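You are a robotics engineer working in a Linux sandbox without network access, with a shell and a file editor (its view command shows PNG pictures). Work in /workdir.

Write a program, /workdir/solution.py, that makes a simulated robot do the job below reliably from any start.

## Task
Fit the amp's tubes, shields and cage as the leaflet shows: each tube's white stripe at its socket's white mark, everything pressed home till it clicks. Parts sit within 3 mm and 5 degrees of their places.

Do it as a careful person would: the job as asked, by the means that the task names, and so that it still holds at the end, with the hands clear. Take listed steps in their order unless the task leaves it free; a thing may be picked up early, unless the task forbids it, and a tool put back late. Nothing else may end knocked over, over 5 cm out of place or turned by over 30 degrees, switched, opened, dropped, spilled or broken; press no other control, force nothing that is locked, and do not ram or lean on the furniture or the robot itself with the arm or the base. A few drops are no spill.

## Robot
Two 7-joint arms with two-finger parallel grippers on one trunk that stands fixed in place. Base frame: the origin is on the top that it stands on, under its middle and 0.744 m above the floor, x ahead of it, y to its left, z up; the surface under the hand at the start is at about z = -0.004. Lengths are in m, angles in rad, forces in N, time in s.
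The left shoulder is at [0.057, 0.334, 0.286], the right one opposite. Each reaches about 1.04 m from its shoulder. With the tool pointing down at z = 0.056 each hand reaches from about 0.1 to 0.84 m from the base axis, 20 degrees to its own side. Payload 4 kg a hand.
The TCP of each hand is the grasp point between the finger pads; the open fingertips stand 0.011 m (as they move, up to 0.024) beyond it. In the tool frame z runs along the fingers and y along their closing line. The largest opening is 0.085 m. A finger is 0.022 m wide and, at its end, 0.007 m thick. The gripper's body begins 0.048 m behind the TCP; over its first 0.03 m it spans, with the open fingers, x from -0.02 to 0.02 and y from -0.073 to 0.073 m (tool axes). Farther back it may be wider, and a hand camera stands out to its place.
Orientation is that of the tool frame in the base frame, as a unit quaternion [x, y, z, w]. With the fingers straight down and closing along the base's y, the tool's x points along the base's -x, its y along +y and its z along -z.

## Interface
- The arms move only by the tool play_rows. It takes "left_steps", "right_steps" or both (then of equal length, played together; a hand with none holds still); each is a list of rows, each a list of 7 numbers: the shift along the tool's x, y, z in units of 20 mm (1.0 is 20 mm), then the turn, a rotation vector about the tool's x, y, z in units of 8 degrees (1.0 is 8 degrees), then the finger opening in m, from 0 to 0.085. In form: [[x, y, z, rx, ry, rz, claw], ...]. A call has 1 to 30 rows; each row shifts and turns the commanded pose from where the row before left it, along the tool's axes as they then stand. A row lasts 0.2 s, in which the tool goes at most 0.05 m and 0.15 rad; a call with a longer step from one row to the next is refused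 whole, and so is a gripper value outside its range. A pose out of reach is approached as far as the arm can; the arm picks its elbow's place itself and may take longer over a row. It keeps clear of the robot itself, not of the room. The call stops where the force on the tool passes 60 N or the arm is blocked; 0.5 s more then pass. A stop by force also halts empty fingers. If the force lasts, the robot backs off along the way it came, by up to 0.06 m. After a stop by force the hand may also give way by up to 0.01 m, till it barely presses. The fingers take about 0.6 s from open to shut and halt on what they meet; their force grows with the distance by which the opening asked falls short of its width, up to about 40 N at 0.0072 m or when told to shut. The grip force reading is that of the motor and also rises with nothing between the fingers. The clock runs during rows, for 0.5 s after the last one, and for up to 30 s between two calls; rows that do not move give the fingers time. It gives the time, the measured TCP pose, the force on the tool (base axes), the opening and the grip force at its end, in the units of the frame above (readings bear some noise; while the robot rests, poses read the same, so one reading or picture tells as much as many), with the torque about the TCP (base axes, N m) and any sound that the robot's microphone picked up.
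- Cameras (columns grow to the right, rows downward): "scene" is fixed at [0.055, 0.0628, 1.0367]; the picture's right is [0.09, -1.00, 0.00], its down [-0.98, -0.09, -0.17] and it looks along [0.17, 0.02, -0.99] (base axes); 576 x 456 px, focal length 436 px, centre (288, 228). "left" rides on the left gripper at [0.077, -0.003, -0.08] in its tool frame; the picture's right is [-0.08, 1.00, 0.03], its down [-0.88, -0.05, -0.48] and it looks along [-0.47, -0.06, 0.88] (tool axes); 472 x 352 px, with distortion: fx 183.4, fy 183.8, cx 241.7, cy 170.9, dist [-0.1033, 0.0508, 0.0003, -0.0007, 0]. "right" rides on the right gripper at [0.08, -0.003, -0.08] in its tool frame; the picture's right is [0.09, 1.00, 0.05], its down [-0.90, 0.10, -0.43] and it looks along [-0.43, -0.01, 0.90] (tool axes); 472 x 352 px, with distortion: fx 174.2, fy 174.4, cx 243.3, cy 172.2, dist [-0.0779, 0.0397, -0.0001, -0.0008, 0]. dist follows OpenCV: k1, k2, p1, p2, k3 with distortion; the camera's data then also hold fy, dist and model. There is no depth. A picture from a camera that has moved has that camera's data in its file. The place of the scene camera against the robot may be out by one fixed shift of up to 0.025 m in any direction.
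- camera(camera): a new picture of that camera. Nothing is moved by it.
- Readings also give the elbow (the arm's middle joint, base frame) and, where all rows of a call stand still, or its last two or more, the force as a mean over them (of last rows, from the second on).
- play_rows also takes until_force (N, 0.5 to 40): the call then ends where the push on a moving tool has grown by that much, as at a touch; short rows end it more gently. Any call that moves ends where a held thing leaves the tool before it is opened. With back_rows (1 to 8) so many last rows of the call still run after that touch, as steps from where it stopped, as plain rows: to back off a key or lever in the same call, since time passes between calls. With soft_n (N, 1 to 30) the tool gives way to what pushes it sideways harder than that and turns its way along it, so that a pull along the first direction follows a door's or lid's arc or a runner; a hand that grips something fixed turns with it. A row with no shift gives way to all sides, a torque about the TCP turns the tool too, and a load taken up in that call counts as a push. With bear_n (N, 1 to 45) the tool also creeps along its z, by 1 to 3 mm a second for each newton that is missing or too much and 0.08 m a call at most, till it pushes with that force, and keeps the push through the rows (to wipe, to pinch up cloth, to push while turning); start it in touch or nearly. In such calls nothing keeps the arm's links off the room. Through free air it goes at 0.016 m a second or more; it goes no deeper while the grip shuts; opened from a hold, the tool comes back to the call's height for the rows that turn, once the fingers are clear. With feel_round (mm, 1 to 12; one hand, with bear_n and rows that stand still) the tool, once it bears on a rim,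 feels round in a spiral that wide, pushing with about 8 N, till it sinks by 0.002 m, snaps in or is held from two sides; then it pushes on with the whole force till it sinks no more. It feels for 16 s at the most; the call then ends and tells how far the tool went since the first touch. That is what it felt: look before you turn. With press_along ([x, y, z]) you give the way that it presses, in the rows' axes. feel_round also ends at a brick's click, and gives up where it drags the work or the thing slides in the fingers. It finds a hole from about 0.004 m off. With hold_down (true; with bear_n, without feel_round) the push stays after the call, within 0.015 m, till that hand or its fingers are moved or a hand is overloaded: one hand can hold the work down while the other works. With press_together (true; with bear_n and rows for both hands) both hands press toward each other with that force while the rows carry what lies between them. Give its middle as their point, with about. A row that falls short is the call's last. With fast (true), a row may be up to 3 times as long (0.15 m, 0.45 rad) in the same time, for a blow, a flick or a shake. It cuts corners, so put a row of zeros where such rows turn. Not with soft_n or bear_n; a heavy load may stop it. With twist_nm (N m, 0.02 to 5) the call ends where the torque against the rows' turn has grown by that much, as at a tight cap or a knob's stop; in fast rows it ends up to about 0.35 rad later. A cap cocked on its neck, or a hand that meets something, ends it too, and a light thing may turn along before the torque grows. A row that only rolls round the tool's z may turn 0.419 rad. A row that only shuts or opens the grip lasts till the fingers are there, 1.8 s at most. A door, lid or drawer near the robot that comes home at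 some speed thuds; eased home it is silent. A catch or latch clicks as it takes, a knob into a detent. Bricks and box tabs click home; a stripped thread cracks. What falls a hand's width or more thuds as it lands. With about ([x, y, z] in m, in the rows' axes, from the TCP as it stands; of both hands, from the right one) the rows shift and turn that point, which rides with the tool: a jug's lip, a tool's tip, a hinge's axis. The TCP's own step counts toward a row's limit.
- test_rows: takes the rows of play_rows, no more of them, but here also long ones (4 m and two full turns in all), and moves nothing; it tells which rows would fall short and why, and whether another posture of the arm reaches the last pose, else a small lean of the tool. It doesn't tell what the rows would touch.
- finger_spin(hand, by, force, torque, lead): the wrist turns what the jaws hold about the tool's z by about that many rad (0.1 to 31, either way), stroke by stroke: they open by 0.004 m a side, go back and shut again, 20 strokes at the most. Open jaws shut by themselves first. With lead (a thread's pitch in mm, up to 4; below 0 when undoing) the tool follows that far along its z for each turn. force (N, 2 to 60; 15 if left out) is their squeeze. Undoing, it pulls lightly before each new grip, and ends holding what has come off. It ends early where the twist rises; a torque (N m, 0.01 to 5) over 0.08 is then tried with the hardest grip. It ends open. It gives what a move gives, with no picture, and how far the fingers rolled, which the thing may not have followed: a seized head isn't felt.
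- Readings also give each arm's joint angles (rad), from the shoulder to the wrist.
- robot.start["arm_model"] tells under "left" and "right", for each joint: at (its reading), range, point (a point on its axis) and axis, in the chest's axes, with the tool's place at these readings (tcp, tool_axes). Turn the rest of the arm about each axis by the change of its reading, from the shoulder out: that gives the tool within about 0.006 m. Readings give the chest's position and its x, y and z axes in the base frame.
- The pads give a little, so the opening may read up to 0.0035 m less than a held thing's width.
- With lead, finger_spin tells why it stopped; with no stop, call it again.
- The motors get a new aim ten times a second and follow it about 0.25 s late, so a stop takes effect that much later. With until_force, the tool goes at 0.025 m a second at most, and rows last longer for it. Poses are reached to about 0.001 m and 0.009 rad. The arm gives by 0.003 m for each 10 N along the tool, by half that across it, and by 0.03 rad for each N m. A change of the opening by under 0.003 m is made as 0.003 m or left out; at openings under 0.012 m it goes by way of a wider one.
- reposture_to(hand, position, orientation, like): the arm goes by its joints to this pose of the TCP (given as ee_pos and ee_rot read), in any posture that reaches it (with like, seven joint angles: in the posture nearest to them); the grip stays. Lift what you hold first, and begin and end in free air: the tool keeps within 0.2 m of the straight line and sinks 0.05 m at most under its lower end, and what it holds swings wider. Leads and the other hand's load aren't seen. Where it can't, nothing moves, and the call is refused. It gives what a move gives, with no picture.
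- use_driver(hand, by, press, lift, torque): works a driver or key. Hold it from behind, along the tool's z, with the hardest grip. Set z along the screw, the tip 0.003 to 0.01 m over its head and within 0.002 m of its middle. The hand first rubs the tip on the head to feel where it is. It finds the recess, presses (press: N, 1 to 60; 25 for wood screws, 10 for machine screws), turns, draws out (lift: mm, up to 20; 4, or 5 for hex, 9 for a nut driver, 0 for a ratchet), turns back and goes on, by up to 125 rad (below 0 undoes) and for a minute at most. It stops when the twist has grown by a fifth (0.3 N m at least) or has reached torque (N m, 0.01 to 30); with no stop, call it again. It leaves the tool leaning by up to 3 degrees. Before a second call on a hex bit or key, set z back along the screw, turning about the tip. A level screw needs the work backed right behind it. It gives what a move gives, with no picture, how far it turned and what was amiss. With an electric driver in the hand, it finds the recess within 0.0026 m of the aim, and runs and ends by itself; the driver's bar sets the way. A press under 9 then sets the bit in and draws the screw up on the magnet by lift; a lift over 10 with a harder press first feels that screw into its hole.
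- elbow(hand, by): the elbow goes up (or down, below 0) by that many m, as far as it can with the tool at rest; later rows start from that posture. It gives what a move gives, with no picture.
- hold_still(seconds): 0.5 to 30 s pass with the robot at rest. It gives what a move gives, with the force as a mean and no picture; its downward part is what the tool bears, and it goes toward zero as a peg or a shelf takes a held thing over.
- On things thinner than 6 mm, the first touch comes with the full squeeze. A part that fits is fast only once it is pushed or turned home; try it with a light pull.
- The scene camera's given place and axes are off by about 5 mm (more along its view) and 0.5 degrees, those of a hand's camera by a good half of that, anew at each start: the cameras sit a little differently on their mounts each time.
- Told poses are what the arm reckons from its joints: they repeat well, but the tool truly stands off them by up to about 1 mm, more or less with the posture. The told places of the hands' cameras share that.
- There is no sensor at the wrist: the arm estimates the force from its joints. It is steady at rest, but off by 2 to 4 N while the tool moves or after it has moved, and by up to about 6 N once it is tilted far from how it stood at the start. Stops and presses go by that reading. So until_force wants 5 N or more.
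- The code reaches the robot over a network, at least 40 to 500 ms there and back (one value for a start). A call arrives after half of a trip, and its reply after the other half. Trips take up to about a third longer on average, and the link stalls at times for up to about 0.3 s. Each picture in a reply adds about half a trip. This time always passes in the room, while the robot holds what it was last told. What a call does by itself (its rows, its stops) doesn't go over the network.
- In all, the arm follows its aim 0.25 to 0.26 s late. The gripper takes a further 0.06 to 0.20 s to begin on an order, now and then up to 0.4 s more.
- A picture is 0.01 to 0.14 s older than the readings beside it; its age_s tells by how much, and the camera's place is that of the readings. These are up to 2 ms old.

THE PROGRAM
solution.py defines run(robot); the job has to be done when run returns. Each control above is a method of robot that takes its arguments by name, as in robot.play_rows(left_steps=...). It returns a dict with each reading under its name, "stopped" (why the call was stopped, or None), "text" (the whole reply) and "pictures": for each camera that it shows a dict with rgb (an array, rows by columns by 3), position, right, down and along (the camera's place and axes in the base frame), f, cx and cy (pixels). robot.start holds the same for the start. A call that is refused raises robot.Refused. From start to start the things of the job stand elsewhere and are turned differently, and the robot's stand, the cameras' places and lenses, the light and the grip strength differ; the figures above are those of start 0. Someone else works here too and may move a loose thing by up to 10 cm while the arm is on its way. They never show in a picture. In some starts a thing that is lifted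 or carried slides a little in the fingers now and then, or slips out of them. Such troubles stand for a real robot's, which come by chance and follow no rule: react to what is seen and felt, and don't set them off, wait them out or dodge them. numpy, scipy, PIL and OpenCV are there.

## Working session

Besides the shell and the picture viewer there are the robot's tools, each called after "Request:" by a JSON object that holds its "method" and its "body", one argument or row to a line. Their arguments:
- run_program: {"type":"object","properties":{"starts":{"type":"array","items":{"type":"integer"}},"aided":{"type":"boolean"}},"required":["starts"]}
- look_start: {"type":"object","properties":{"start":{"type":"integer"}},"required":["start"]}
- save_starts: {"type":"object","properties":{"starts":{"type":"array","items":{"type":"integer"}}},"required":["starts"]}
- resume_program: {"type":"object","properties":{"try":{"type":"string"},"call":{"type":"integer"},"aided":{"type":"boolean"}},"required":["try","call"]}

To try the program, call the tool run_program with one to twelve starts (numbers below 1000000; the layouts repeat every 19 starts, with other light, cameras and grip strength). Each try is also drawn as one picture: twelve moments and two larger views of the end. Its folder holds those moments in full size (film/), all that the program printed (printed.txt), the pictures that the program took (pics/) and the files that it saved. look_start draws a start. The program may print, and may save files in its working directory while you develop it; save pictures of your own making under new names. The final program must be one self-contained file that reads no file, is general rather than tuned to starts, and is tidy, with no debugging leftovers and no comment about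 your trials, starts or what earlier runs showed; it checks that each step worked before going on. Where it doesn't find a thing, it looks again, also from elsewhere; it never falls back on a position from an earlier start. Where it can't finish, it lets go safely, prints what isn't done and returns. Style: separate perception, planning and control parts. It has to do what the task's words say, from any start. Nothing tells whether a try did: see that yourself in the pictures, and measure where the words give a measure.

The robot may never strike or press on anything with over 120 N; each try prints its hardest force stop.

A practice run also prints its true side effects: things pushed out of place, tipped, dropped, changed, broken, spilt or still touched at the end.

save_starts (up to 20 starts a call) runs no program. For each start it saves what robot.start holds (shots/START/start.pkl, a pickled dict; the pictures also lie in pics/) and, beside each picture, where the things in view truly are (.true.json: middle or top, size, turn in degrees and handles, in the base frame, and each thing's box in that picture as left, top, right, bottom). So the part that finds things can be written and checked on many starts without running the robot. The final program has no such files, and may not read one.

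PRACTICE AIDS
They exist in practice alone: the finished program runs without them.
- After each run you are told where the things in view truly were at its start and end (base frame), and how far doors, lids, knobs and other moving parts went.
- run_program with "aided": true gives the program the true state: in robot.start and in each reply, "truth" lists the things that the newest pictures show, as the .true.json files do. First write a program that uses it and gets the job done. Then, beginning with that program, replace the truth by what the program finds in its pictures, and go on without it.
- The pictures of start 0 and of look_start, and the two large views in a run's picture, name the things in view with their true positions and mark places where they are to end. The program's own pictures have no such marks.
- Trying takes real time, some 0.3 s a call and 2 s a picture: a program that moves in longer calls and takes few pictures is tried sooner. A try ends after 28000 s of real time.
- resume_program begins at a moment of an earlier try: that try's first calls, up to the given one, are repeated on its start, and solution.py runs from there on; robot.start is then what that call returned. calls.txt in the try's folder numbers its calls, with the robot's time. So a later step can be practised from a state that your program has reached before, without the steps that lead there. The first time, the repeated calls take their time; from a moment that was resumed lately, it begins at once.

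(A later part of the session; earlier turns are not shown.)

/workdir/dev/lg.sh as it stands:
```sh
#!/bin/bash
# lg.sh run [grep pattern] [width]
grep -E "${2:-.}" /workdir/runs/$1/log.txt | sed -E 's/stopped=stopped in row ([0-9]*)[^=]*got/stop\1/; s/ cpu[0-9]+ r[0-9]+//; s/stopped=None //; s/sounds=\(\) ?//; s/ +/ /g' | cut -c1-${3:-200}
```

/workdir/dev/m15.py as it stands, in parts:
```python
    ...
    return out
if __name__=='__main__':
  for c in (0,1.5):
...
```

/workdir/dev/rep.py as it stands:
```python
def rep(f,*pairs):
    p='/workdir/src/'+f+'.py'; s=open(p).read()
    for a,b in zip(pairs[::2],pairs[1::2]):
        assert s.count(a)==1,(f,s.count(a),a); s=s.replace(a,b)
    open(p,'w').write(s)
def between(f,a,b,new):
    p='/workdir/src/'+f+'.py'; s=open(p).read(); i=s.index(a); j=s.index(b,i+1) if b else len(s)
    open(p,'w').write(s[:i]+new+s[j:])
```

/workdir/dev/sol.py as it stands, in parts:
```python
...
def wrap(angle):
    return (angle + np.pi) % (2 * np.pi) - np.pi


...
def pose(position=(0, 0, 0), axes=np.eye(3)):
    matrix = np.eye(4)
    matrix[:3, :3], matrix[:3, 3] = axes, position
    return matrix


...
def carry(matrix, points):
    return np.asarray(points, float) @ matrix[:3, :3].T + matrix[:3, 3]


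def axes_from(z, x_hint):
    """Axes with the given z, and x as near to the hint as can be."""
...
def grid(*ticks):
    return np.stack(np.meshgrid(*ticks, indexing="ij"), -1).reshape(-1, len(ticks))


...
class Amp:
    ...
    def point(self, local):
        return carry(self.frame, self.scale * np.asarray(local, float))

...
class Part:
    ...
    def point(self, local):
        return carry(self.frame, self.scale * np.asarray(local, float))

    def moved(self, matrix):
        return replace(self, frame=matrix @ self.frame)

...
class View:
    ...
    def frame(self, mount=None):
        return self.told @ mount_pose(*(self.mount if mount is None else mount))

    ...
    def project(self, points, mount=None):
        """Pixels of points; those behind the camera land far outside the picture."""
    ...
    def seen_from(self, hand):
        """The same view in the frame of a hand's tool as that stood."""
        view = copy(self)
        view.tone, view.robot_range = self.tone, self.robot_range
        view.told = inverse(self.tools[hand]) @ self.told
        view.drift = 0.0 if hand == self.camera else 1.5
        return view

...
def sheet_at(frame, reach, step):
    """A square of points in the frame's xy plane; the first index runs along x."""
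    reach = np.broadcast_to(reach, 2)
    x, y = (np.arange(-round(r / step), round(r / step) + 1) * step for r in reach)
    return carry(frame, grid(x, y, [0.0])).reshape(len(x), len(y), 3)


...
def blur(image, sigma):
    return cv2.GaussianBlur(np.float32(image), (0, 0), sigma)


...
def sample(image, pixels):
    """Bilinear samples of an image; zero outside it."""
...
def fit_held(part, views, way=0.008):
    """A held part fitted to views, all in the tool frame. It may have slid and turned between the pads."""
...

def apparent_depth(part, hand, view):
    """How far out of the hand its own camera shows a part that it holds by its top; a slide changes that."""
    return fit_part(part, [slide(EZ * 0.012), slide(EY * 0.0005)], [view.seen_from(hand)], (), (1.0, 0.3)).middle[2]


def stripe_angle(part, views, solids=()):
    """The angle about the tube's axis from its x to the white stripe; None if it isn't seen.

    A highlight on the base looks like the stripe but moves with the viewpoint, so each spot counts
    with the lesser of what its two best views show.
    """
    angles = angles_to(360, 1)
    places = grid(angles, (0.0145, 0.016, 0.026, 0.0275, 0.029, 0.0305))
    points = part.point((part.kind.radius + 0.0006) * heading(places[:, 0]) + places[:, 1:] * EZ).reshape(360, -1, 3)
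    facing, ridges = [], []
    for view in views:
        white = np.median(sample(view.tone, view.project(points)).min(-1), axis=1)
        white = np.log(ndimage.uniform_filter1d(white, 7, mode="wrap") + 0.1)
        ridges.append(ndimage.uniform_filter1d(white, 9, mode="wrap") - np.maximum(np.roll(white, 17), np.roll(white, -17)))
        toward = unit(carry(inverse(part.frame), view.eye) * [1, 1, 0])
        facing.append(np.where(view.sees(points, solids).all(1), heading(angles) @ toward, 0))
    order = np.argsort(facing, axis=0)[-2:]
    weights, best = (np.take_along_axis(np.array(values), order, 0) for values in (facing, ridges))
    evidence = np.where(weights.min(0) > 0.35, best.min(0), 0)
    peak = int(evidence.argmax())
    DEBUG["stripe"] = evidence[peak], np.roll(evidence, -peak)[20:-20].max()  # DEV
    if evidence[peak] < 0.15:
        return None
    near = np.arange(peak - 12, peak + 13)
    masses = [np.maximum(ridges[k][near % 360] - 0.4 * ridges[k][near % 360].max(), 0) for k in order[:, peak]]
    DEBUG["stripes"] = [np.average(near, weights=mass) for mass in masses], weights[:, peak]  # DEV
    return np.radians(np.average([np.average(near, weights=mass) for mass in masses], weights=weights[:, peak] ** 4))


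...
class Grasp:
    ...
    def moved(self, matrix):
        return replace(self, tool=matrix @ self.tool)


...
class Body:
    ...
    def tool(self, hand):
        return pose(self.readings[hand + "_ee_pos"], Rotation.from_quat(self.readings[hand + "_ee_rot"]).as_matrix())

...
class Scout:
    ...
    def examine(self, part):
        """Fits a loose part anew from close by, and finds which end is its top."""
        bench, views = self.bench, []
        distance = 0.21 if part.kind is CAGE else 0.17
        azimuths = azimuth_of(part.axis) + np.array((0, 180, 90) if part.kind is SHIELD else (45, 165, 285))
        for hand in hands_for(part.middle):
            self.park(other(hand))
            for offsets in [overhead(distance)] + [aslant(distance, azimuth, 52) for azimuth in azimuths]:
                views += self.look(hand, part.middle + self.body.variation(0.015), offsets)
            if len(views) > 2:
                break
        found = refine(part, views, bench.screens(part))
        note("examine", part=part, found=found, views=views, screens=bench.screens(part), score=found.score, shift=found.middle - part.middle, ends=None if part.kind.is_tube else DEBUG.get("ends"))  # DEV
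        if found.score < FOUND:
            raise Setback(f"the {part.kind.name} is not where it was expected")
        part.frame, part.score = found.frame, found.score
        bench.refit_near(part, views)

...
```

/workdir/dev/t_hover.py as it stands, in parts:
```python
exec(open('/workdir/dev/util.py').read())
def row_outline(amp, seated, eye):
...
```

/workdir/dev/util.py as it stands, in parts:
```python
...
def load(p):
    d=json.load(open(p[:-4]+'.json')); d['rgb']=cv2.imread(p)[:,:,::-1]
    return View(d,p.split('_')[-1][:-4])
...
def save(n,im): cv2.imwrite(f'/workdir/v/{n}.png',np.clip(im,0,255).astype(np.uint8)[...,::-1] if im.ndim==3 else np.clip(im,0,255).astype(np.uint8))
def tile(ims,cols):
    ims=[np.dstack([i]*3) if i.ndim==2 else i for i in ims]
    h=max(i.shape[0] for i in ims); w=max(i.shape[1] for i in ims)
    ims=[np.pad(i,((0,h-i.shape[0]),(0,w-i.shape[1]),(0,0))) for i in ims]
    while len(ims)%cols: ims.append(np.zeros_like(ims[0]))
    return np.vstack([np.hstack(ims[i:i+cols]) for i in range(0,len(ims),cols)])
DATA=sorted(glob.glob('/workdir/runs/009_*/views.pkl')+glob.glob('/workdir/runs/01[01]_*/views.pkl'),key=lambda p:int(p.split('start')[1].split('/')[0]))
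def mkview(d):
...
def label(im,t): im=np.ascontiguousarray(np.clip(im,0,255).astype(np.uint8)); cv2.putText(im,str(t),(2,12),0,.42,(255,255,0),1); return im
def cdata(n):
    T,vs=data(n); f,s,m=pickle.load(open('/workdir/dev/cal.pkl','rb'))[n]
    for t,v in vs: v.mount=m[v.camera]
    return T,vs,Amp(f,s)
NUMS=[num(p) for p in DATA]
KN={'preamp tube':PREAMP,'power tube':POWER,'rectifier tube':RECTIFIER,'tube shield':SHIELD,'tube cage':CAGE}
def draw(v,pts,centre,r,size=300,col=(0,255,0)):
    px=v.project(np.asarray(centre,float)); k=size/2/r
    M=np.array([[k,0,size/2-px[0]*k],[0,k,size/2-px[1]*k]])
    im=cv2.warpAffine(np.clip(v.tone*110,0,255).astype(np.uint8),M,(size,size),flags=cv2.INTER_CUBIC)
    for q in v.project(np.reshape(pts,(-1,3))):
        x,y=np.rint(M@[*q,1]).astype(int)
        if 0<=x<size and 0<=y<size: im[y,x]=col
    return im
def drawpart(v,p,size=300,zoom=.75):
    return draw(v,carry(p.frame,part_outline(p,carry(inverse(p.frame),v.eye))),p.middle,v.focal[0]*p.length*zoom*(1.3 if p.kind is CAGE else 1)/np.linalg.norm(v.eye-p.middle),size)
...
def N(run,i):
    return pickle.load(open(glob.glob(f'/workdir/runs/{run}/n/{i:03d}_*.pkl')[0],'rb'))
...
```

```bash
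cd /workdir && for s in 5 7 9 12; do echo == $s; dev/lg.sh 020_start$s 'lower|pressed|hover' 400 | sed 's/TRUTH.*//; s/ at=\[.*//; s/ t[0-9]* / /; s/ tube//; s/expect.*//' | cut -c1-150; done;  for s in 9 12; do echo == $s; dev/lg.sh 020_start$s 'shove|touch|examine|grasp|survey' 600 | sed 's/TRUTH.*//; s/ c[0-9]* t[0-9]*//; s/ tube//; s/ends=None//' | cut -c1-150; done | tail -42
```

```text
== 5
19 c178 hover preamp hand=right offset=[-0.0001 0.0004 -0. ] 
21 c182 lower spot=[0. 0. 0.] height=0.0003662 force=[-1.1 0.5 2.8] click=False off=[-0.0004 -0.0005 0.0004]
23 c183 pressed steps=1 click=True force=[-1.7 -0.3 3.5] over=0.002166
45 c269 hover preamp hand=left offset=[ 0.0006 -0.0003 -0. ] 
47 c273 lower spot=[0. 0. 0.] height=0.0001171 force=[-2. 0.2 5.9] click=False off=[-0. 0.0007 0.0001]
49 c274 pressed steps=1 click=True force=[-2. -0.3 7.5] over=0.001717
84 c476 hover power hand=left offset=[-0. -0.0004 -0. ] 
86 c480 lower spot=[0. 0. 0.] height=5.081e-05 force=[-0.5 0.2 5. ] click=False off=[0. 0.0006 0.0001]
88 c481 pressed steps=1 click=True force=[-2.2 1. 8.4] over=0.001451
109 c585 hover rectifier hand=right offset=[ 0. 0.0006 -0. ] 
112 c589 lower spot=[0. 0. 0.] height=0.001749 force=[-3.6 0. -2.8] click=True off=[-0.0002 -0.0005 0.0017]
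113 c589 pressed steps=0 click=True force=[-3.6 0. -2.8] over=0.004249
138 c750 lower spot=[0. 0. 0.] height=0.002578 force=[1. 1.1 1.4] click=False off=[ 0.0001 -0. 0.0026]
140 c756 pressed steps=6 click=True force=[-3.6 2.1 26.7] over=0.003678
162 c838 lower spot=[0. 0. 0.] height=0.0014 force=[0.5 1.8 1.3] click=False off=[ 0.0002 -0.0006 0.0014]
164 c843 pressed steps=5 click=True force=[-3.3 2.1 21.9] over=0.0026
188 c940 lower spot=[0. 0. 0.] height=0.003966 force=[-1.1 0.2 1. ] click=False off=[ 0. -0.0004 0.004 ]
191 c946 lower spot=[0.0018 0. 0. ] height=0.007466 force=[-0.6 0.1 1. ] click=False off=[0.0007 0.0003 0.0075]
194 c952 lower spot=[0.0009 0.0016 0. ] height=0.007566 force=[-1.5 1.6 2.5] click=False off=[0.0005 0.0005 0.0076]
197 c958 lower spot=[-0.0009 0.0016 0. ] height=0.007666 force=[ 0.2 -0.1 0.9] click=False off=[0.0002 0. 0.0077]
200 c964 lower spot=[-0.0018 0. 0. ] height=0.004466 force=[ 1.1 -0.3 0.7] click=False off=[ 0.0001 -0.0001 0.0045]
203 c970 lower spot=[-0.0009 -0.0016 0. ] height=0.003866 force=[1.4 1.5 2.7] click=False off=[0. 0.0007 0.0039]
206 c976 lower spot=[ 0.0009 -0.0016 0. ] height=0.003866 force=[-0.9 1.8 0.7] click=False off=[-0.0004 0.0001 0.0039]
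218 c1028 lower spot=[0. 0. 0.] height=0.00393 force=[ 0.2 -1.2 1.4] click=False off=[ 0.0001 -0.0001 0.0039]
221 c1034 lower spot=[0.0018 0. 0. ] height=0.00733 force=[-0.6 0.4 0.4] click=False off=[0.0004 0.0007 0.0073]
224 c1040 lower spot=[0.0009 0.0016 0. ] height=0.00413 force=[ 0.2 -1.3 2.9] click=False off=[-0.0006 -0.001 0.0041]
227 c1046 lower spot=[-0.0009 0.0016 0. ] height=0.00773 force=[ 0.2 -0.2 3.5] click=False off=[0.0007 0.0008 0.0077]
230 c1052 lower spot=[-0.0018 0. 0. ] height=0.00413 force=[1.4 0.3 2.4] click=False off=[ 0.0006 -0.0005 0.0041]
233 c1058 lower spot=[-0.0009 -0.0016 0. ] height=0.00773 force=[-0.8 -0.2 2.5] click=False off=[-0.0002 0.001 0.0077]
236 c1064 lower spot=[ 0.0009 -0.0016 0. ] height=0.00393 force=[0.2 1.7 2.8] click=False off=[-0.0007 0.0006 0.0039]
248 c1116 lower spot=[0. 0. 0.] height=0.00416 force=[0.4 0.6 2.7] click=False off=[0.0002 0.0001 0.0042]
251 c1122 lower spot=[0.0018 0. 0. ] height=0.00426 force=[-2. 0.1 1.7] click=False off=[-0.0009 -0.0001 0.0043]
254 c1128 lower spot=[0.0009 0.0016 0. ] height=0.00806 force=[ 0.7 -0.1 1.2] click=False off=[0.0005 0.0013 0.0081]
257 c1134 lower spot=[-0.0009 0.0016 0. ] height=0.00416 force=[-0.2 0.5 2. ] click=False off=[ 0.0007 -0.0012 0.0042]
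260 c1140 lower spot=[-0.0018 0. 0. ] height=0.00766 force=[ 0.2 -0.2 1.6] click=False off=[0. 0.0004 0.0077]
263 c1146 lower spot=[-0.0009 -0.0016 0. ] height=0.00756 force=[ 0.6 -0.4 2.5] click=False off=[-0.0012 0.0001 0.0076]
266 c1152 lower spot=[ 0.0009 -0.0016 0. ] height=0.00396 force=[-0.3 0. 2.1] click=False off=[-0.0002 0.0011 0.004 ]
274 c1183 lower spot=[0. 0. 0.] height=0.003509 force=[-0.3 0.6 2.6] click=False off=[-0.0001 -0. 0.0035]
276 c1192 pressed steps=9 click=True force=[-0.4 4.3 32.7] over=0.005109
== 7
24 c214 hover preamp hand=right offset=[ 0.0005 -0.0003 0. ] 
27 c218 lower spot=[0. 0. 0.] height=0.002893 force=[ 1.5 -3.5 -1.7] click=True off=[0.0002 0.0002 0.0029]
28 c218 pressed steps=0 click=True force=[ 1.5 -3.5 -1.7] over=0.005393
50 c333 hover preamp hand=right offset=[ 0.0005 -0.0001 0. ] 
61 c391 hover preamp hand=right offset=[ 0.0006 -0.0002 0. ] 
63 c395 lower spot=[0. 0. 0.] height=0.00197 force=[ 1.5 -4.4 3.7] click=False off=[-0.0006 -0.0001 0.002 ]
65 c398 pressed steps=3 click=True force=[-2.4 -5. 12.3] over=0.00317
86 c518 hover power hand=left offset=[-0.0003 -0.0002 0. ] 
88 c522 lower spot=[0. 0. 0.] height=0.001284 force=[0.9 0.5 7.3] click=False off=[-0.0004 -0.0011 0.0013]
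90 c524 pressed steps=2 click=True force=[ 4.6 -0.5 11.5] over=0.003184
106 c608 hover rectifier hand=right offset=None 
== 9
25 c275 hover preamp hand=right offset=[-0.0006 0.0001 0. ] 
27 c279 lower spot=[0. 0. 0.] height=0.0007619 force=[-1.5 -1.5 5.9] click=False off=[-0.0004 0.0007 0.0008]
29 c284 pressed steps=5 click=True force=[-0.7 -2.8 20.2] over=0.001862
52 c392 hover preamp hand=left offset=[-0.0004 -0.0011 0. ] 
54 c396 lower spot=[0. 0. 0.] height=0.00376 force=[-0.4 -0.5 2.1] click=False off=[0.0005 0.0005 0.0038]
57 c402 lower spot=[0.0018 0. 0. ] height=0.00366 force=[-2.2 -0.2 4.6] click=False off=[-0.0006 0.0002 0.0037]
60 c408 lower spot=[0.0009 0.0016 0. ] height=0.00376 force=[-2.6 0.6 4.2] click=False off=[-0.0006 -0.0011 0.0038]
63 c414 lower spot=[-0.0009 0.0016 0. ] height=0.00386 force=[-1.7 -1. 4.4] click=False off=[ 0.0011 -0.0007 0.0039]
66 c420 lower spot=[-0.0018 0. 0. ] height=0.01386 force=[-1.1 -1.4 3. ] click=False off=[-0.0009 -0.0002 0.0139]
87 c541 hover preamp hand=left offset=[-0.0005 -0.0006 0. ] 
89 c545 lower spot=[0. 0. 0.] height=0.002702 force=[-1.3 -1.1 5.9] click=False off=[ 0.0011 -0.0001 0.0027]
91 c551 pressed steps=6 click=True force=[-2.5 2.4 27.7] over=0.004202
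== 12
21 c177 hover preamp hand=left offset=[0.0002 0.0004 0. ] 
23 c181 lower spot=[0. 0. 0.] height=0.002612 force=[-1.7 -0.8 -0.4] click=False off=[-0. 0.0002 0.0026]
25 c186 pressed steps=5 click=True force=[-3.9 -0.2 20.5] over=0.003912
48 c297 hover preamp hand=right offset=[-0.0001 0.0006 0. ] 
59 c359 hover preamp hand=right offset=[-0.0001 0.0004 0. ] 
61 c363 lower spot=[0. 0. 0.] height=0.001128 force=[-0.7 -3.5 6.3] click=False off=[-0.0001 -0.0004 0.0011]
63 c369 pressed steps=6 click=True force=[ 0.2 -2.6 26.2] over=0.002128
82 c458 hover power hand=left offset=[-0. -0.0003 0. ] 
98 c544 hover power hand=left offset=[-0.0001 -0.0004 0. ] 
105 c576 hover power hand=left offset=[-0. -0.0003 0. ] 
107 c580 lower spot=[0. 0. 0.] height=0.001092 force=[ 0.4 -0.5 1.7] click=False off=[-0.0006 0.0002 0.0011]
109 c583 pressed steps=3 click=True force=[-1.8 3.8 11.9] over=0.001792
125 c667 hover rectifier hand=right offset=None 
139 c752 hover rectifier hand=right offset=None 
== 9
4 survey found=((cage 0.45 [ 0.4065 -0.2856 0.0248]) (rectifier 0.23 [0.3047 0.1944 0.0143]) (preamp 0.35 [0.4879 0.2632 0.0125]) (preamp tube 0.29 [0
5 survey found=((cage 0.44 [ 0.4068 -0.2853 0.0248]) (rectifier 0.25 [0.3047 0.194 0.0143]) (preamp 0.34 [0.4882 0.2635 0.0125]) (preamp tube 0.29 [0.
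6 examine preamp score=0.382 shift=[ 0.0004 -0.0003 0.0004]  
7 grasp preamp cost=None
9 touch stop10 height=-0.0005798 force=[-0.6 0.8 3.4]
10 shove what=preamp plan=[ 0.0273 -0.0125 0. ] force=[-4.3 0.4 8.1] went=[ 0.0256 -0.0128 -0.0002]
11 examine preamp score=0.3565 shift=[0.0003 0. 0.0004]  
12 grasp preamp cost=0.7059
33 examine preamp score=0.327 shift=[-0.0006 0.0001 0.0001]  
34 grasp preamp cost=None
36 touch stop11 height=-0.002994 force=[-1.7 0.6 4.9]
37 shove what=preamp plan=[-0.0299 -0.0028 0. ] force=[-0.4 0.4 10.5] went=[-0.0289 -0.0021 0. ]
38 examine preamp score=0.3778 shift=[-0.004 -0.0009 0.0001]  
39 grasp preamp cost=1.106
97 survey found=((cage 0.51 [ 0.4064 -0.2852 0.0248]) (rectifier 0.26 [0.3046 0.1945 0.0143]) (shield 0.47 [ 0.1602 -0.1807 0.0168]) (shield 0.47 [ 0.
98 survey found=((cage 0.44 [ 0.4067 -0.2853 0.0248]) (rectifier 0.24 [0.3044 0.1944 0.0143]) (shield 0.54 [ 0.1602 -0.1809 0.0168]) (shield 0.51 [ 0.
101 survey found=((cage 0.4 [ 0.4067 -0.2855 0.0248]) (rectifier 0.24 [0.3045 0.1943 0.0143]) (shield 0.44 [ 0.1603 -0.1805 0.0168]) (shield 0.35 [ 0.
102 survey found=((cage 0.41 [ 0.407 -0.2852 0.0248]) (rectifier 0.26 [0.3046 0.1942 0.0143]) (shield 0.56 [ 0.1603 -0.1808 0.0168]) (shield 0.47 [ 0.
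105 survey found=((cage 0.44 [ 0.4063 -0.2857 0.0248]) (rectifier 0.25 [0.3045 0.1945 0.0143]) (shield 0.44 [ 0.2749 -0.2093 0.0168]) (shield 0.41 [ 0
106 survey found=((cage 0.39 [ 0.4069 -0.2852 0.0248]) (rectifier 0.27 [0.3045 0.1944 0.0143]) (shield 0.53 [ 0.1602 -0.1811 0.0168]) (shield 0.46 [ 0
109 survey found=((cage 0.39 [ 0.4072 -0.2858 0.0248]) (rectifier 0.25 [0.3044 0.195 0.0143]) (shield 0.49 [ 0.1602 -0.1807 0.0168]) (shield 0.45 [ 0.
110 survey found=((cage 0.38 [ 0.4071 -0.2855 0.0248]) (rectifier 0.23 [0.3047 0.1939 0.0143]) (shield 0.52 [ 0.1603 -0.1809 0.0168]) (shield 0.47 [ 0
113 survey found=((cage 0.46 [ 0.4071 -0.2859 0.0248]) (rectifier 0.25 [0.3041 0.1948 0.0143]) (shield 0.44 [ 0.2752 -0.2109 0.0168]) (shield 0.42 [ 0
114 survey found=((cage 0.42 [ 0.4068 -0.2857 0.0248]) (rectifier 0.25 [0.3042 0.1947 0.0143]) (shield 0.51 [ 0.2752 -0.2086 0.0168]) (shield 0.5 [ 0.
== 12
4 survey found=((power 0.31 [0.329 0.2736 0.0474]) (cage 0.38 [ 0.3791 -0.1811 0.0198]) (rectifier 0.44 [0.2739 0.3546 0.0096]) (preamp tube 0.4 [0.38
5 examine preamp score=0.4179 shift=[-0.0004 -0.0005 0.0003]  
6 grasp preamp cost=1.719
29 examine preamp score=0.405 shift=[0.0006 0. 0.0008]  
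30 grasp preamp cost=None
33 shove what=None plan=[-0.0174 -0.0046 -0.1745] force=[ 0.2 0. -0.3] went=[-0.0176 -0.0043 -0.0001]
34 examine preamp score=0.4385 shift=[ 0.0001 0.0006 -0.0004]  
35 grasp preamp cost=0.1928
67 examine power score=0.3307 shift=[ 0.0002 -0.0006 0.0012]  
68 grasp power cost=0.07908
113 examine rectifier score=0.4438 shift=[ 0.0008 -0.0006 0.0003]  
114 grasp rectifier cost=0.5696
```

```bash
cd /workdir && cat > dev/t_slide.py <<'EOF'
exec(open('/workdir/dev/util.py').read())
def truth_of(k,p):
    key=p.kind.name.split()[0]
    return min((t for t in k['truth'] if key in t['name']),key=lambda t:np.linalg.norm(np.array(t['centre'])-p.middle))
def groups(pat):
    for run in sorted(glob.glob('/workdir/runs/'+pat)):
        g=None
        for p in sorted(glob.glob(run+'/n/*_inspect.pkl')+glob.glob(run+'/n/*_hold.pkl')):
            k=pickle.load(open(p,'rb')); k['name']=run.split('/')[-1]+'/'+p.split('/')[-1][:3]
            if 'inspect' in p:
                if g: yield g
                g=[k]
            else: g.append(k)
        if g: yield g
def true_local(k,part):
    v=k['views'][-1]; tool=v.tools[k['hand']]; p=part.moved(tool); t=truth_of(k,p)
    e=tool[:3,:3].T@(np.array(t['centre'])-p.middle)
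    d=-p.frame[:3,0]; return e*1000,np.degrees(wrap(np.arctan2(d[1],d[0])-np.radians(t['yaw']-90))),t['tilt']
if __name__=='__main__':
    for g in groups(sys.argv[1]):
        k=g[0]; f=k['found']
        s=f"{k['name']} {f.kind.name[:5]} {k['hand'][0]} sc{f.score:.2f} foot{f.frame[2,3]*1000:.1f} err{np.round(true_local(k,f)[0],1)} |"
        for h in g[2:4]:
            e,a,t=true_local(h,h['part']); s+=f" {np.round(e,1)} a{a:.0f} t{t} |" if f.kind.is_tube else f" {np.round(e,1)} t{t} |"
        print(s.replace('  ',' '))
EOF
python3 dev/t_slide.py '020*'; python3 - <<'EOF'
exec(open('/workdir/dev/util.py').read())
S={}
for n in NUMS:
    T,_,amp=cdata(n)
    for k,v in T.items():
        if k in KN or 'chassis' in k:
            for t in v: S.setdefault(k,[]).append(np.sort(t['size'])/amp.scale)
for k,v in S.items(): print(k,np.median(v,0),np.std(v,0))
EOF
```

```text
020_start0/016 pream l sc0.56 foot62.5 err[-0.6 0.5 0.7] |
020_start0/020 pream l sc0.63 foot62.9 err[-0.7 0.1 0.5] |
020_start0/024 pream l sc0.62 foot61.2 err[-0.3 -0.2 1.6] | [-0.5 0.7 1.8] a0 t0 | [ 0.2 -0.1 2.4] a0 t0 |
020_start0/046 pream r sc0.52 foot64.2 err[ 0.  0.3 -0.5] |
020_start0/050 pream r sc0.53 foot64.2 err[ 0.2 -0.2 -0.8] | [ 0.9 0.2 -0.3] a1 t1 | [ 0.6 -0.3 -0.7] a1 t1 |
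020_start0/070 power r sc0.59 foot81.2 err[-0.4 0.2 -0.9] | [ 1.3 -0.5 -1.5] a1 t0 | [ 1. -0.1 -0.7] a1 t0 |
020_start0/086 recti l sc0.63 foot88.0 err[-0.1 0.6 -0. ] | [-0.7 -0.1 0.3] a0 t0 | [-0.1 -0.  0. ] a0 t1 |
020_start0/108 shiel l sc0.61 foot68.3 err[-0.1 0.6 -0.1] | [ 0.4 0.4 -0.7] t0 | [ 0.2 -0.2 -0.3] t0 |
020_start0/128 shiel l sc0.67 foot68.7 err[-0.4 -0.5 -2.4] | [-0.1 0.1 -2.8] t0 | [ 0.2 -0.2 -2.5] t0 |
020_start0/154 shiel l sc0.59 foot66.8 err[ 0.2 0.3 -0.4] | [ 0.5 0.5 -0.5] t0 | [ 0. -0.3 -0.7] t0 |
020_start0/179 cage l sc0.62 foot90.5 err[-0.1 -0.2 2.7] | [0.2 0.2 2.8] t0 | [0.1 0.3 2.6] t0 |
020_start0/200 cage l sc0.61 foot91.0 err[-0.4 0.1 2. ] | [-0.1 -0.2 2.7] t0 | [-0.5 -0.3 2.8] t0 |
020_start0/226 cage l sc0.60 foot90.3 err[-0.  0.5 3. ] | [-0.1 0.5 2.8] t0 | [ 0.3 -0.5 3.2] t0 |
020_start0/238 cage l sc0.60 foot90.0 err[ 0.1 -0.5 3.9] | [ 0.2 -0.8 2.8] t0 | [ 0.4 -0.3 2.8] t0 |
020_start0/264 cage l sc0.59 foot90.0 err[0.4 0.2 3. ] | [ 0.5 -0.4 2.8] t0 | [ 0.1 -0.6 3.2] t0 |
020_start0/278 cage l sc0.55 foot89.9 err[-0.4 0.3 2.8] | [-0.5 -0.4 3.5] t0 | [ 0.2 -0.5 3.2] t0 |
020_start12/016 pream l sc0.56 foot64.8 err[0.2 0.7 1.2] | [-0.5 0.2 1.4] a-0 t0 | [-0.6 -0.8 1.9] a-0 t0 |
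020_start12/045 pream r sc0.50 foot64.8 err[-0.1 0.3 1.1] | [-0.5 0.  1.4] a1 t0 | [-0.9 -0.1 0.6] a0 t0 |
020_start12/052 pream r sc0.51 foot64.3 err[-0.7 -0.3 1.8] |
020_start12/056 pream r sc0.40 foot66.2 err[-0.6 -0.1 -0.1] | [-1. -0.7 -0.3] a-1 t2 | [-0.1 -0.7 -0.6] a-1 t2 |
020_start12/074 power l sc0.40 foot85.7 err[-0.2 -0.5 -1.2] | [ 0.1 0. -1.2] a1 t1 |
020_start12/079 power l sc0.37 foot84.7 err[-0.4 0.6 -0.1] | [-0.3 0.3 0.2] a1 t1 | [-0.3 -0. -0.2] a1 t1 |
020_start12/086 power l sc0.52 foot85.8 err[ 0.7 -0.3 -1.2] | [-0.5 0.2 -1.2] a0 t0 |
020_start12/091 power l sc0.47 foot86.1 err[ 0.4 -0.4 -0.6] |
020_start12/095 power l sc0.44 foot85.7 err[ 0.6 0.4 -1.3] | [-0.4 0.3 -0.7] a-2 t0 | [ 0.8 0.4 -0.3] a-2 t0 |
020_start12/102 power l sc0.35 foot85.3 err[ 0.7 -0.7 -0.5] | [-0.2 0.4 -1. ] a0 t1 | [ 0.5 0.6 -0.2] a0 t1 |
020_start12/122 recti r sc0.54 foot90.8 err[-0.6 -0.4 0.1] | [-0.8 -0.5 -0.7] a-2 t1 |
020_start12/128 recti r sc0.62 foot90.4 err[-0.5 -0.8 -0.1] |
020_start12/132 recti r sc0.59 foot91.3 err[-0.5 -0.6 -0.3] |
020_start12/136 recti r sc0.44 foot89.7 err[0.1 0.6 1.4] | [ 0. -0.4 0.8] a-3 t1 |
020_start12/142 recti r sc0.57 foot90.4 err[ 0. -0.3 1. ] |
020_start12/146 recti r sc0.64 foot90.3 err[0.5 0.3 1. ] |
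020_start4/017 pream r sc0.42 foot68.4 err[ 1.5 -1.9 1.4] |
020_start4/021 pream r sc0.54 foot67.8 err[-0.1 -1.1 2.4] | [ 0.6 -0.5 1.9] a2 t1 | [ 1. -0.7 2.7] a2 t1 |
020_start4/052 pream r sc0.52 foot58.1 err[-1.3 -0.  3.4] |
020_start4/056 pream r sc0.45 foot60.6 err[0.9 0. 2.7] | [-0.2 1.1 3. ] a2 t0 |
020_start4/063 pream r sc0.55 foot67.5 err[ 0.7 -0.1 -0.3] | [-0.1 -0.3 -0.2] a1 t0 | [ 0.1 -0.4 -0.1] a1 t0 |
020_start4/090 power r sc0.42 foot84.9 err[-0.6 -0.6 0. ] | [-0.6 0.1 -0. ] a-1 t1 | [-1.  0.4 -0.1] a-2 t1 |
020_start4/106 recti l sc0.43 foot92.8 err[-1.3 -0.5 2. ] |
020_start4/110 recti l sc0.55 foot95.5 err[ 0.7 0.1 -1.2] |
020_start4/114 recti l sc0.45 foot95.2 err[-0.8 -0. -0.1] | [ 0.4 0. -1.3] a-2 t0 | [ 0.3 0.2 -0.7] a-2 t0 |
020_start4/121 recti l sc0.50 foot99.5 err[ 0.6 0.3 -0.7] |
020_start4/125 recti l sc0.30 foot98.0 err[-1.4 1.  4.7] |
020_start4/129 recti l sc0.51 foot103.2 err[-0.5 -0.4 -0.4] |
020_start5/016 pream r sc0.63 foot68.6 err[ 0.2 0.6 -0.5] | [ 1.3 -0.2 -0. ] a2 t0 | [ 0.5 -0.  0.4] a2 t0 |
020_start5/040 pream l sc0.56 foot68.8 err[-0.3 -0.2 -1.2] | [-0.3 0.7 -0.2] a0 t1 | [-0.1 0.2 -1.2] a0 t1 |
020_start5/058 power l sc0.58 foot86.8 err[ 0.7 0.2 -0.3] |
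020_start5/062 power l sc0.70 foot86.9 err[-0.7 -0.5 -1.1] | [ 0.5 -0. -0.8] a-0 t0 |
020_start5/067 power l sc0.70 foot86.8 err[ 1. -0.3 -0.4] | [ 0.5 -1. -0.3] a0 t0 |
020_start5/072 power l sc0.70 foot86.6 err[-0.6 -0.4 -1.3] |
020_start5/076 power l sc0.54 foot87.7 err[ 0.5 -0.3 -1.8] | [-0. 0. -2.] a-1 t1 |
020_start5/081 power l sc0.72 foot86.9 err[-0.1 0.4 -0.5] | [-0.7 0.1 -1.1] a-2 t0 | [-0.4 0.3 -0.8] a-2 t0 |
020_start5/106 recti r sc0.57 foot90.7 err[ 0.7 -0.8 2.1] | [-0.1 1.  1.6] a-2 t0 | [0.7 0.6 1.7] a-2 t0 |
020_start5/131 shiel l sc0.67 foot70.0 err[0.2 0.3 0.5] | [ 0.1 -0.1 0.7] t0 | [-0.3 0.3 0.3] t0 |
020_start5/156 shiel l sc0.58 foot72.5 err[ 0.3 -0.8 -0.8] | [ 0.1 -0.3 -0.2] t0 | [ 0.5 -0.1 -0.5] t0 |
020_start5/184 cage l sc0.59 foot95.5 err[0.4 0.5 1.9] | [-0.1 0.6 2.4] t0 | [0.8 0.1 2. ] t0 |
020_start5/210 cage l sc0.48 foot95.6 err[-0. -0.2 2. ] |
020_start5/214 cage l sc0.56 foot95.4 err[0.2 0.3 2.4] | [ 0.2 -0.3 1.4] t0 | [0.3 0.2 2. ] t0 |
020_start5/240 cage l sc0.53 foot95.0 err[-0. -0.2 2.3] |
020_start5/244 cage l sc0.58 foot95.3 err[0.1 0.1 1.8] | [0.2 0.1 2.5] t0 | [0.5 0. 2.2] t0 |
020_start5/270 cage l sc0.53 foot95.5 err[-0.1 0.4 2.1] | [ 0.2 -0.2 1.8] t0 | [-0.2 -0.6 1.6] t0 |
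020_start7/016 pream r sc0.54 foot72.4 err[ 0. -0.9 -0.2] |
020_start7/020 pream r sc0.49 foot69.9 err[-0.  0.8 2.2] | [-0.6 0.5 3.1] a2 t1 | [-0.2 0.3 1.9] a2 t1 |
020_start7/043 pream r sc0.53 foot70.7 err[ 1.9 0.2 -0.9] |
020_start7/047 pream r sc0.42 foot70.1 err[ 0.4 0.6 -0.9] | [ 0.2 0.2 -0.3] a1 t1 | [-0.3 -0.3 0.3] a1 t1 |
020_start7/054 pream r sc0.61 foot70.5 err[ 0.1 -0.6 -0.7] |
020_start7/058 pream r sc0.41 foot69.6 err[0.4 0.9 0.5] | [ 0.2 -0.  0.3] a-2 t0 | [ 0.1 -0.1 -0. ] a-2 t0 |
020_start7/074 power l sc0.56 foot90.4 err[0.1 0.8 0.1] |
020_start7/078 power l sc0.49 foot94.6 err[-0.7 -0.3 0.6] | [ 0.4 -0.8 2.3] a0 t1 |
020_start7/083 power l sc0.58 foot98.4 err[ 0.2 1.2 -0. ] | [ 0.1 -0.8 -0. ] a-0 t1 | [ 0.2 -0.1 -0. ] a-0 t1 |
020_start7/103 recti r sc0.60 foot94.7 err[0.4 0.5 0.1] | [-0.  0.5 -1. ] a2 t0 |
020_start7/109 recti r sc0.53 foot98.5 err[ 0.1 0.5 -0.1] |
020_start7/113 recti r sc0.32 foot98.2 err[0.3 0.6 6.3] |
020_start7/117 recti r sc0.52 foot105.7 err[ 0.8 -0.5 -1.1] |
020_start7/121 recti r sc0.61 foot104.7 err[-0.  0.3 0.4] | [-0.6 0.2 3.4] a1 t0 |
020_start7/126 recti r sc0.54 foot108.4 err[ 0.5 0.3 -0. ] |
020_start9/022 pream r sc0.50 foot69.8 err[-0.6 -0.1 -0.1] | [-0.5 0.6 -0.6] a3 t1 | [-0.2 0.6 -0.7] a3 t1 |
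020_start9/049 pream l sc0.60 foot67.0 err[-0.  0.  2.5] | [ 1.3 -0.2 3.1] a1 t1 | [1. 0.2 2.3] a1 t0 |
020_start9/070 pream l sc0.59 foot67.2 err[-0.4 0.7 2.4] |
020_start9/074 pream l sc0.60 foot67.6 err[0.1 0.7 2. ] | [0.4 0.1 2.7] a-0 t0 |
020_start9/080 pream l sc0.59 foot68.6 err[-0.4 -1.2 1.3] |
020_start9/084 pream l sc0.57 foot68.2 err[ 0.1 -0.4 1.1] | [ 0.1 -0.5 1.4] a-1 t1 | [ 0.1 -0.  1.5] a-1 t1 |
preamp tube [0.0297 0.0297 0.0714] [0.0003 0.0003 0.0003]
power tube [0.032  0.032  0.0897] [0.0003 0.0003 0.0003]
rectifier tube [0.0331 0.0331 0.0966] [0.0003 0.0003 0.0003]
tube shield [0.0371 0.0371 0.077 ] [0.0002 0.0002 0.0003]
tube cage [0.0529 0.1061 0.1162] [0.0004 0.0003 0.0003]
amp chassis [0.1291 0.1852 0.3002] [0.0003 0.0003 0.0004]
```

```bash
cd /workdir && cat > dev/s3.py <<'EOF'
__name__='x'
exec(open('/workdir/dev/t_slide.py').read())
ims=[]
for g in groups('020*'):
    k=g[0]
    if k['name'] in ('020_start4/114','020_start7/121','020_start12/079','020_start7/047','020_start5/062'):
        V=k['views'][-2:]+[h['views'][0] for h in g[2:4]]
        row=[]
        for v in V:
            u=v.seen_from(k['hand']); f=k['found']
            row.append(label(draw(u,f.point(grid([0],[0],[0,f.kind.length])),f.point(EZ*f.kind.length*.7),65,330),k['name'][4:]))
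        ims+=row+[np.zeros_like(row[0])]*(4-len(row))
save('own',tile(ims,4))
EOF
python3 dev/s3.py
```

```text
(no output)
```

View /workdir/v/own.png

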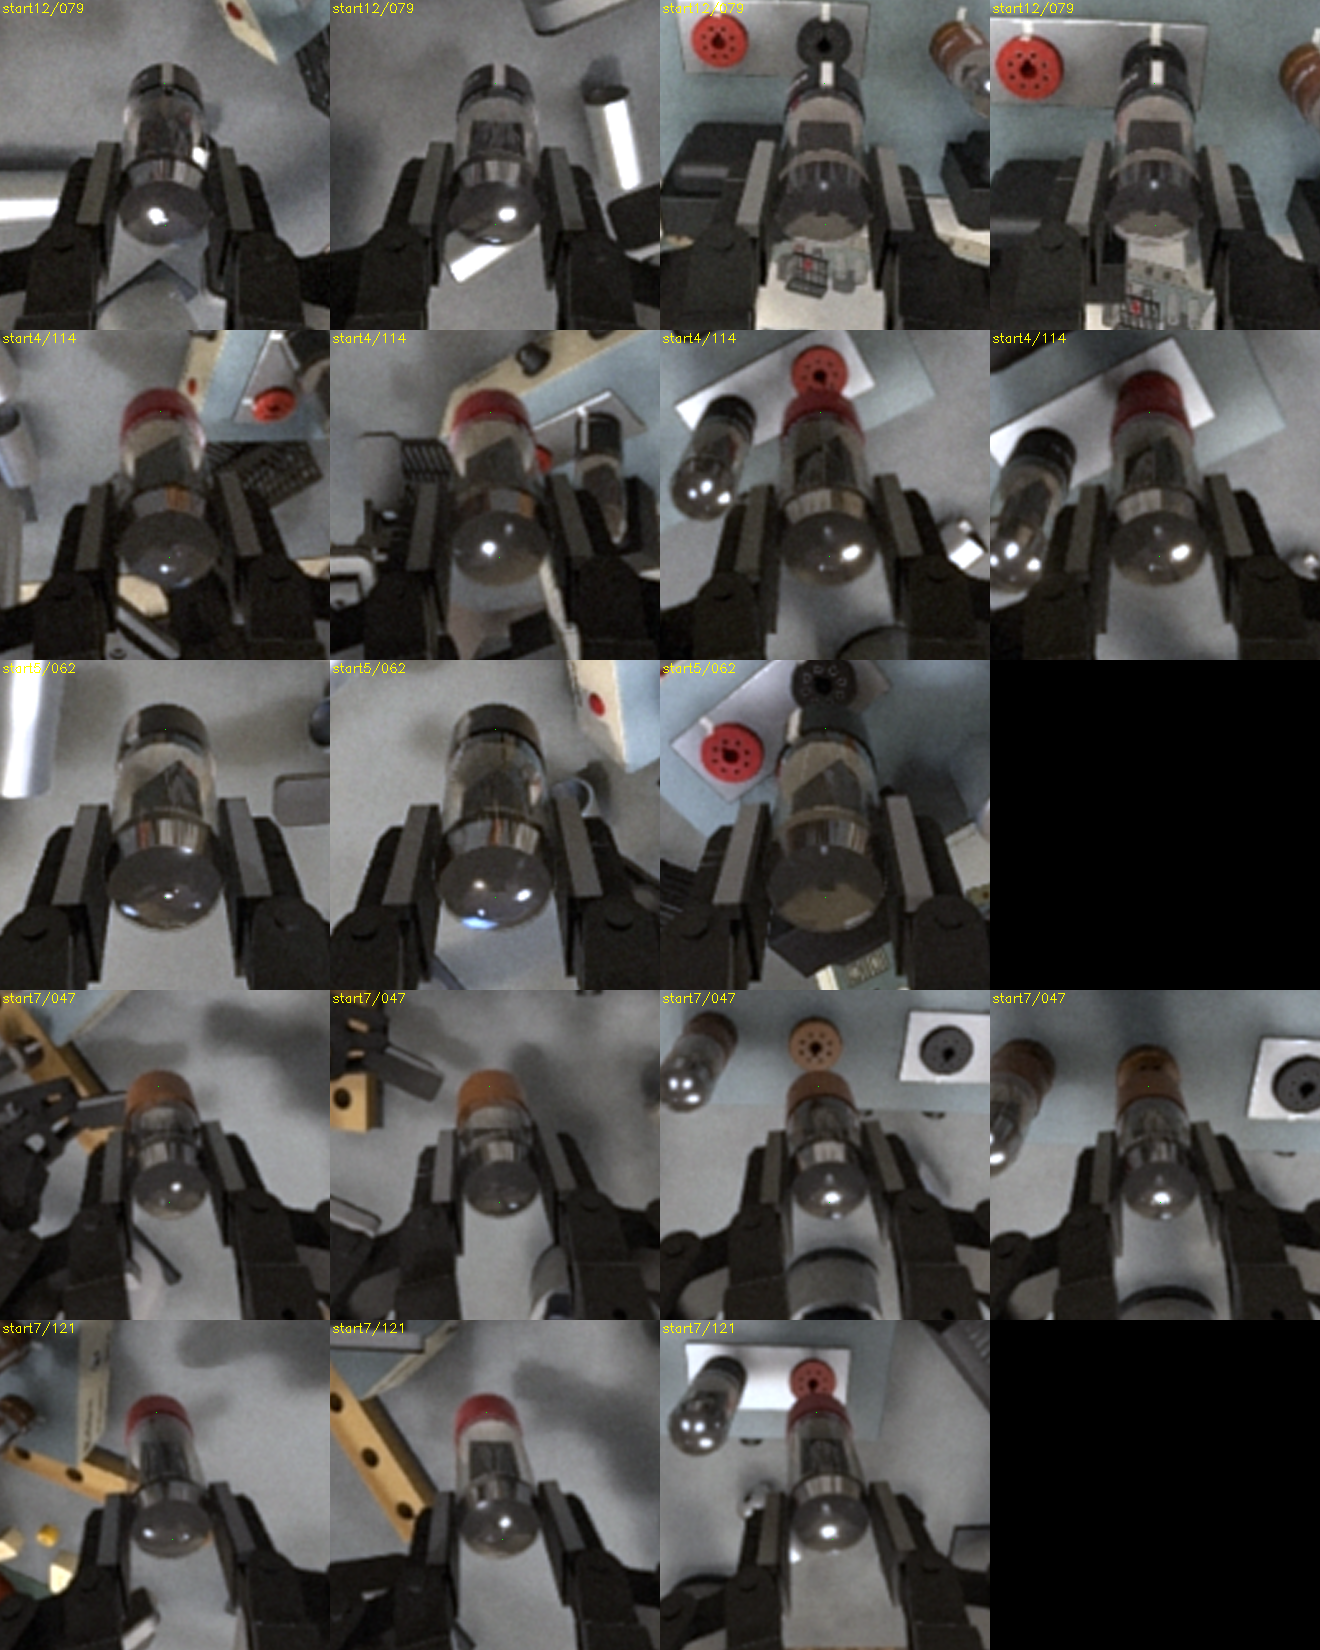

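```bash
cd /workdir && python3 - <<'EOF'
exec(open('/workdir/dev/rep.py').read())
between('g_held','def apparent_depth','def stripe_angle','''def slid_by(part, before, after):
    """How far a part held by its top has slid out between two views of that hand's own camera.

    The light on it changes as the hand turns, so only the directions of its edges are compared.
    """
    def edge_directions(view, reach):
        sheet = sheet_at(pose(carry(part.frame, EZ * (part.length - 0.022)), axes_from(EX, EZ)),
                         (reach, 0.8 * part.radius), step)
        along, across = np.gradient(np.log(blur(sample(view.tone, view.project(sheet)).mean(-1), 1.2) + 0.1))
        rise = along + 1j * across
        doubled = rise ** 2 / (np.abs(rise) ** 2 + 0.02 ** 2)
        return np.float32(np.dstack([doubled.real, doubled.imag]))

    step, most = 0.0004, 0.012
    match = cv2.matchTemplate(edge_directions(after, 0.036 + most), edge_directions(before, 0.036), cv2.TM_CCORR_NORMED)
    DEBUG["slid"] = match.ravel()  # DEV
    return step * match.argmax() - most


''')
EOF
cat > dev/s3.py <<'EOF'
__name__='x'
exec(open('/workdir/dev/t_slide.py').read())
out=[]
for g in groups(sys.argv[1]):
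    k=g[0]; f=k['found']; h=k['hand']
    V=[v.seen_from(h) for v in k['views'][-2:]+[x['views'][0] for x in g[2:5]]]
    s=f"{k['name'][9:]} {f.kind.name[:3]} "
    for v in V[1:]:
        d=slid_by(f,V[0],v); m=DEBUG['slid']; i=m.argmax(); rest=np.delete(m,np.arange(max(i-5,0),min(i+6,len(m)))).max()
        s+=f"{d*1000:.1f}({m.max():.2f}/{rest:.2f}) ".replace('0.','.').replace('-.0(','0(').replace(' .0(',' 0(')
    out.append(s)
for a in range(0,len(out),2): print(' | '.join(x.ljust(75) for x in out[a:a+2]))
EOF
python3 dev/s3.py '020*'
cat > dev/s4.py <<'EOF'
exec(open('/workdir/dev/util.py').read())
ims=[]
for run,i in (('020_start0',179),('020_start9',49),('020_start4',21),('020_start12',136)):
    k=N(run,i); V=k['views'][:-2]; f=fit_held(k['part'],V)
    ims+=[drawpart(v,f,330,.7) for v in V[:5]]
save('insp',tile(ims,5))
EOF
python3 dev/s4.py
```

```text
0/016 pre -.4(.41/.20)                                                      | 0/020 pre -.4(.33/.17)                                                     
0/024 pre -.8(.47/.29) -.4(.26/.14) -.8(.22/.12)                            | 0/046 pre .8(.33/.13)                                                      
0/050 pre .0(.43/.21) -.4(.33/.17) .0(.32/.18)                              | 0/070 pow .0(.42/.25) .0(.48/.33) .0(.48/.35)                              
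0/086 rec -.4(.43/.30) -.8(.47/.36) -.8(.43/.34)                            | 0/108 shi .4(.37/.14) -.4(.28/.23) .4(.35/.18)                             
0/128 shi -.4(.33/.13) -.8(.34/.24) -.8(.35/.22) -1.2(.37/.25)              | 0/154 shi .0(.44/.23) -.4(.47/.18) -.8(.44/.15)                            
0/179 cag .0(.49/.23) .0(.55/.20) .4(.32/.16) .8(.42/.17)                   | 0/200 cag .0(.48/.16) .4(.49/.16) .0(.37/.15) -.4(.40/.16)                 
0/226 cag -.4(.60/.22) -.4(.57/.21) -.4(.38/.16) -.4(.34/.14)               | 0/238 cag .4(.48/.16) .0(.46/.16) .0(.36/.15) .4(.40/.14)                  
0/264 cag .4(.59/.20) .0(.55/.21) -.4(.41/.16) .0(.39/.16)                  | 0/278 cag .0(.47/.18) .0(.51/.17) .0(.38/.16) -.4(.38/.16)                 
12/016 pre .0(.42/.17) -.4(.19/.11) .0(.18/.11)                             | 12/045 pre -.4(.19/.12) 1.2(.20/.11) -.4(.23/.12)                          
12/052 pre -.4(.26/.15)                                                     | 12/056 pre .0(.19/.13) .0(.29/.18) .8(.26/.20)                             
12/074 pow .4(.37/.28) .0(.32/.22)                                          | 12/079 pow -.4(.29/.20) .0(.28/.22) .0(.27/.20)                            
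12/086 pow .8(.33/.19) .0(.32/.17)                                          | 12/091 pow .0(.34/.23)                                                     
12/095 pow -.4(.43/.25) .0(.48/.24) .0(.42/.22)                             | 12/102 pow .0(.36/.22) -1.2(.24/.19) -1.2(.23/.21)                         
12/122 rec 1.2(.43/.34) -.4(.39/.31)                                        | 12/128 rec .0(.40/.33)                                                     
12/132 rec -.4(.36/.27)                                                     | 12/136 rec .4(.38/.30) -.8(.39/.32)                                        
12/142 rec .4(.39/.33)                                                      | 12/146 rec .0(.43/.32)                                                     
4/017 pre 2.4(.29/.20)                                                      | 4/021 pre .0(.40/.19) .4(.38/.21) .8(.38/.19)                              
4/052 pre 1.2(.27/.14)                                                      | 4/056 pre 1.6(.33/.14) 1.6(.28/.15)                                        
4/063 pre -.4(.23/.13) -.4(.36/.23) .0(.35/.22)                             | 4/090 pow -.8(.42/.30) .0(.43/.30) .8(.41/.31)                             
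4/106 rec .4(.34/.27)                                                       | 4/110 rec .8(.34/.24)                                                      
4/114 rec -.4(.38/.26) .0(.38/.26) -.4(.41/.29)                             | 4/121 rec -.4(.37/.26)                                                     
4/125 rec 4.4(.39/.33)                                                      | 4/129 rec .0(.31/.27)                                                      
5/016 pre -.4(.37/.17) 1.2(.36/.20) .4(.36/.19)                             | 5/040 pre -.4(.28/.12) .8(.39/.23) .4(.35/.23)                             
5/058 pow .8(.42/.24)                                                       | 5/062 pow .0(.44/.31) .4(.40/.27)                                          
5/067 pow .4(.41/.29) -1.2(.37/.27)                                         | 5/072 pow -1.2(.41/.28)                                                    
5/076 pow .4(.44/.29) .4(.42/.26)                                           | 5/081 pow .4(.44/.29) -.4(.40/.26) -.8(.37/.27)                            
5/106 rec -.8(.45/.32) -.8(.47/.30) -.8(.45/.29)                            | 5/131 shi .0(.47/.16) .8(.33/.21) .4(.39/.20)                              
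5/156 shi -.4(.46/.15) .0(.43/.18) .8(.37/.17)                              | 5/184 cag .0(.63/.18) .0(.66/.18) .4(.45/.09) .0(.44/.11)                  
5/210 cag .8(.67/.17)                                                       | 5/214 cag .0(.53/.13) .0(.60/.15) .0(.41/.10) .4(.40/.12)                  
5/240 cag -.4(.52/.14)                                                      | 5/244 cag -.4(.55/.17) .4(.66/.19) .0(.43/.11) .0(.42/.11)                 
5/270 cag .0(.58/.17) .4(.68/.20) .4(.48/.10)                               | 7/016 pre 4.0(.29/.20)                                                     
7/020 pre .4(.31/.18) .4(.27/.19) -.4(.28/.18)                              | 7/043 pre .4(.27/.18)                                                      
7/047 pre .4(.38/.20) .4(.25/.15) .0(.27/.16)                               | 7/054 pre .0(.30/.15)                                                      
7/058 pre .0(.30/.19) .0(.37/.22) -.8(.32/.22)                              | 7/074 pow .0(.39/.26)                                                      
7/078 pow 1.6(.32/.26) 3.6(.36/.25)                                         | 7/083 pow .0(.43/.31) -.4(.38/.28) -.4(.39/.29)                            
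7/103 rec .4(.41/.31) -.4(.44/.34)                                          | 7/109 rec .8(.44/.33)                                                      
7/113 rec 6.8(.40/.32)                                                      | 7/117 rec .4(.34/.28)                                                      
7/121 rec .8(.39/.37) 4.0(.41/.33)                                          | 7/126 rec .8(.23/.22)                                                      
9/022 pre .0(.41/.25) .4(.32/.17) .0(.34/.19)                               | 9/049 pre .4(.30/.19) .0(.25/.17) .4(.28/.18) .0(.28/.17)                  
9/070 pre .4(.20/.13)                                                       | 9/074 pre .4(.21/.12) .0(.26/.19)                                          
9/080 pre -.8(.21/.17)                                                      | 9/084 pre .8(.22/.18) -.4(.17/.11) -.8(.14/.12)                            
```

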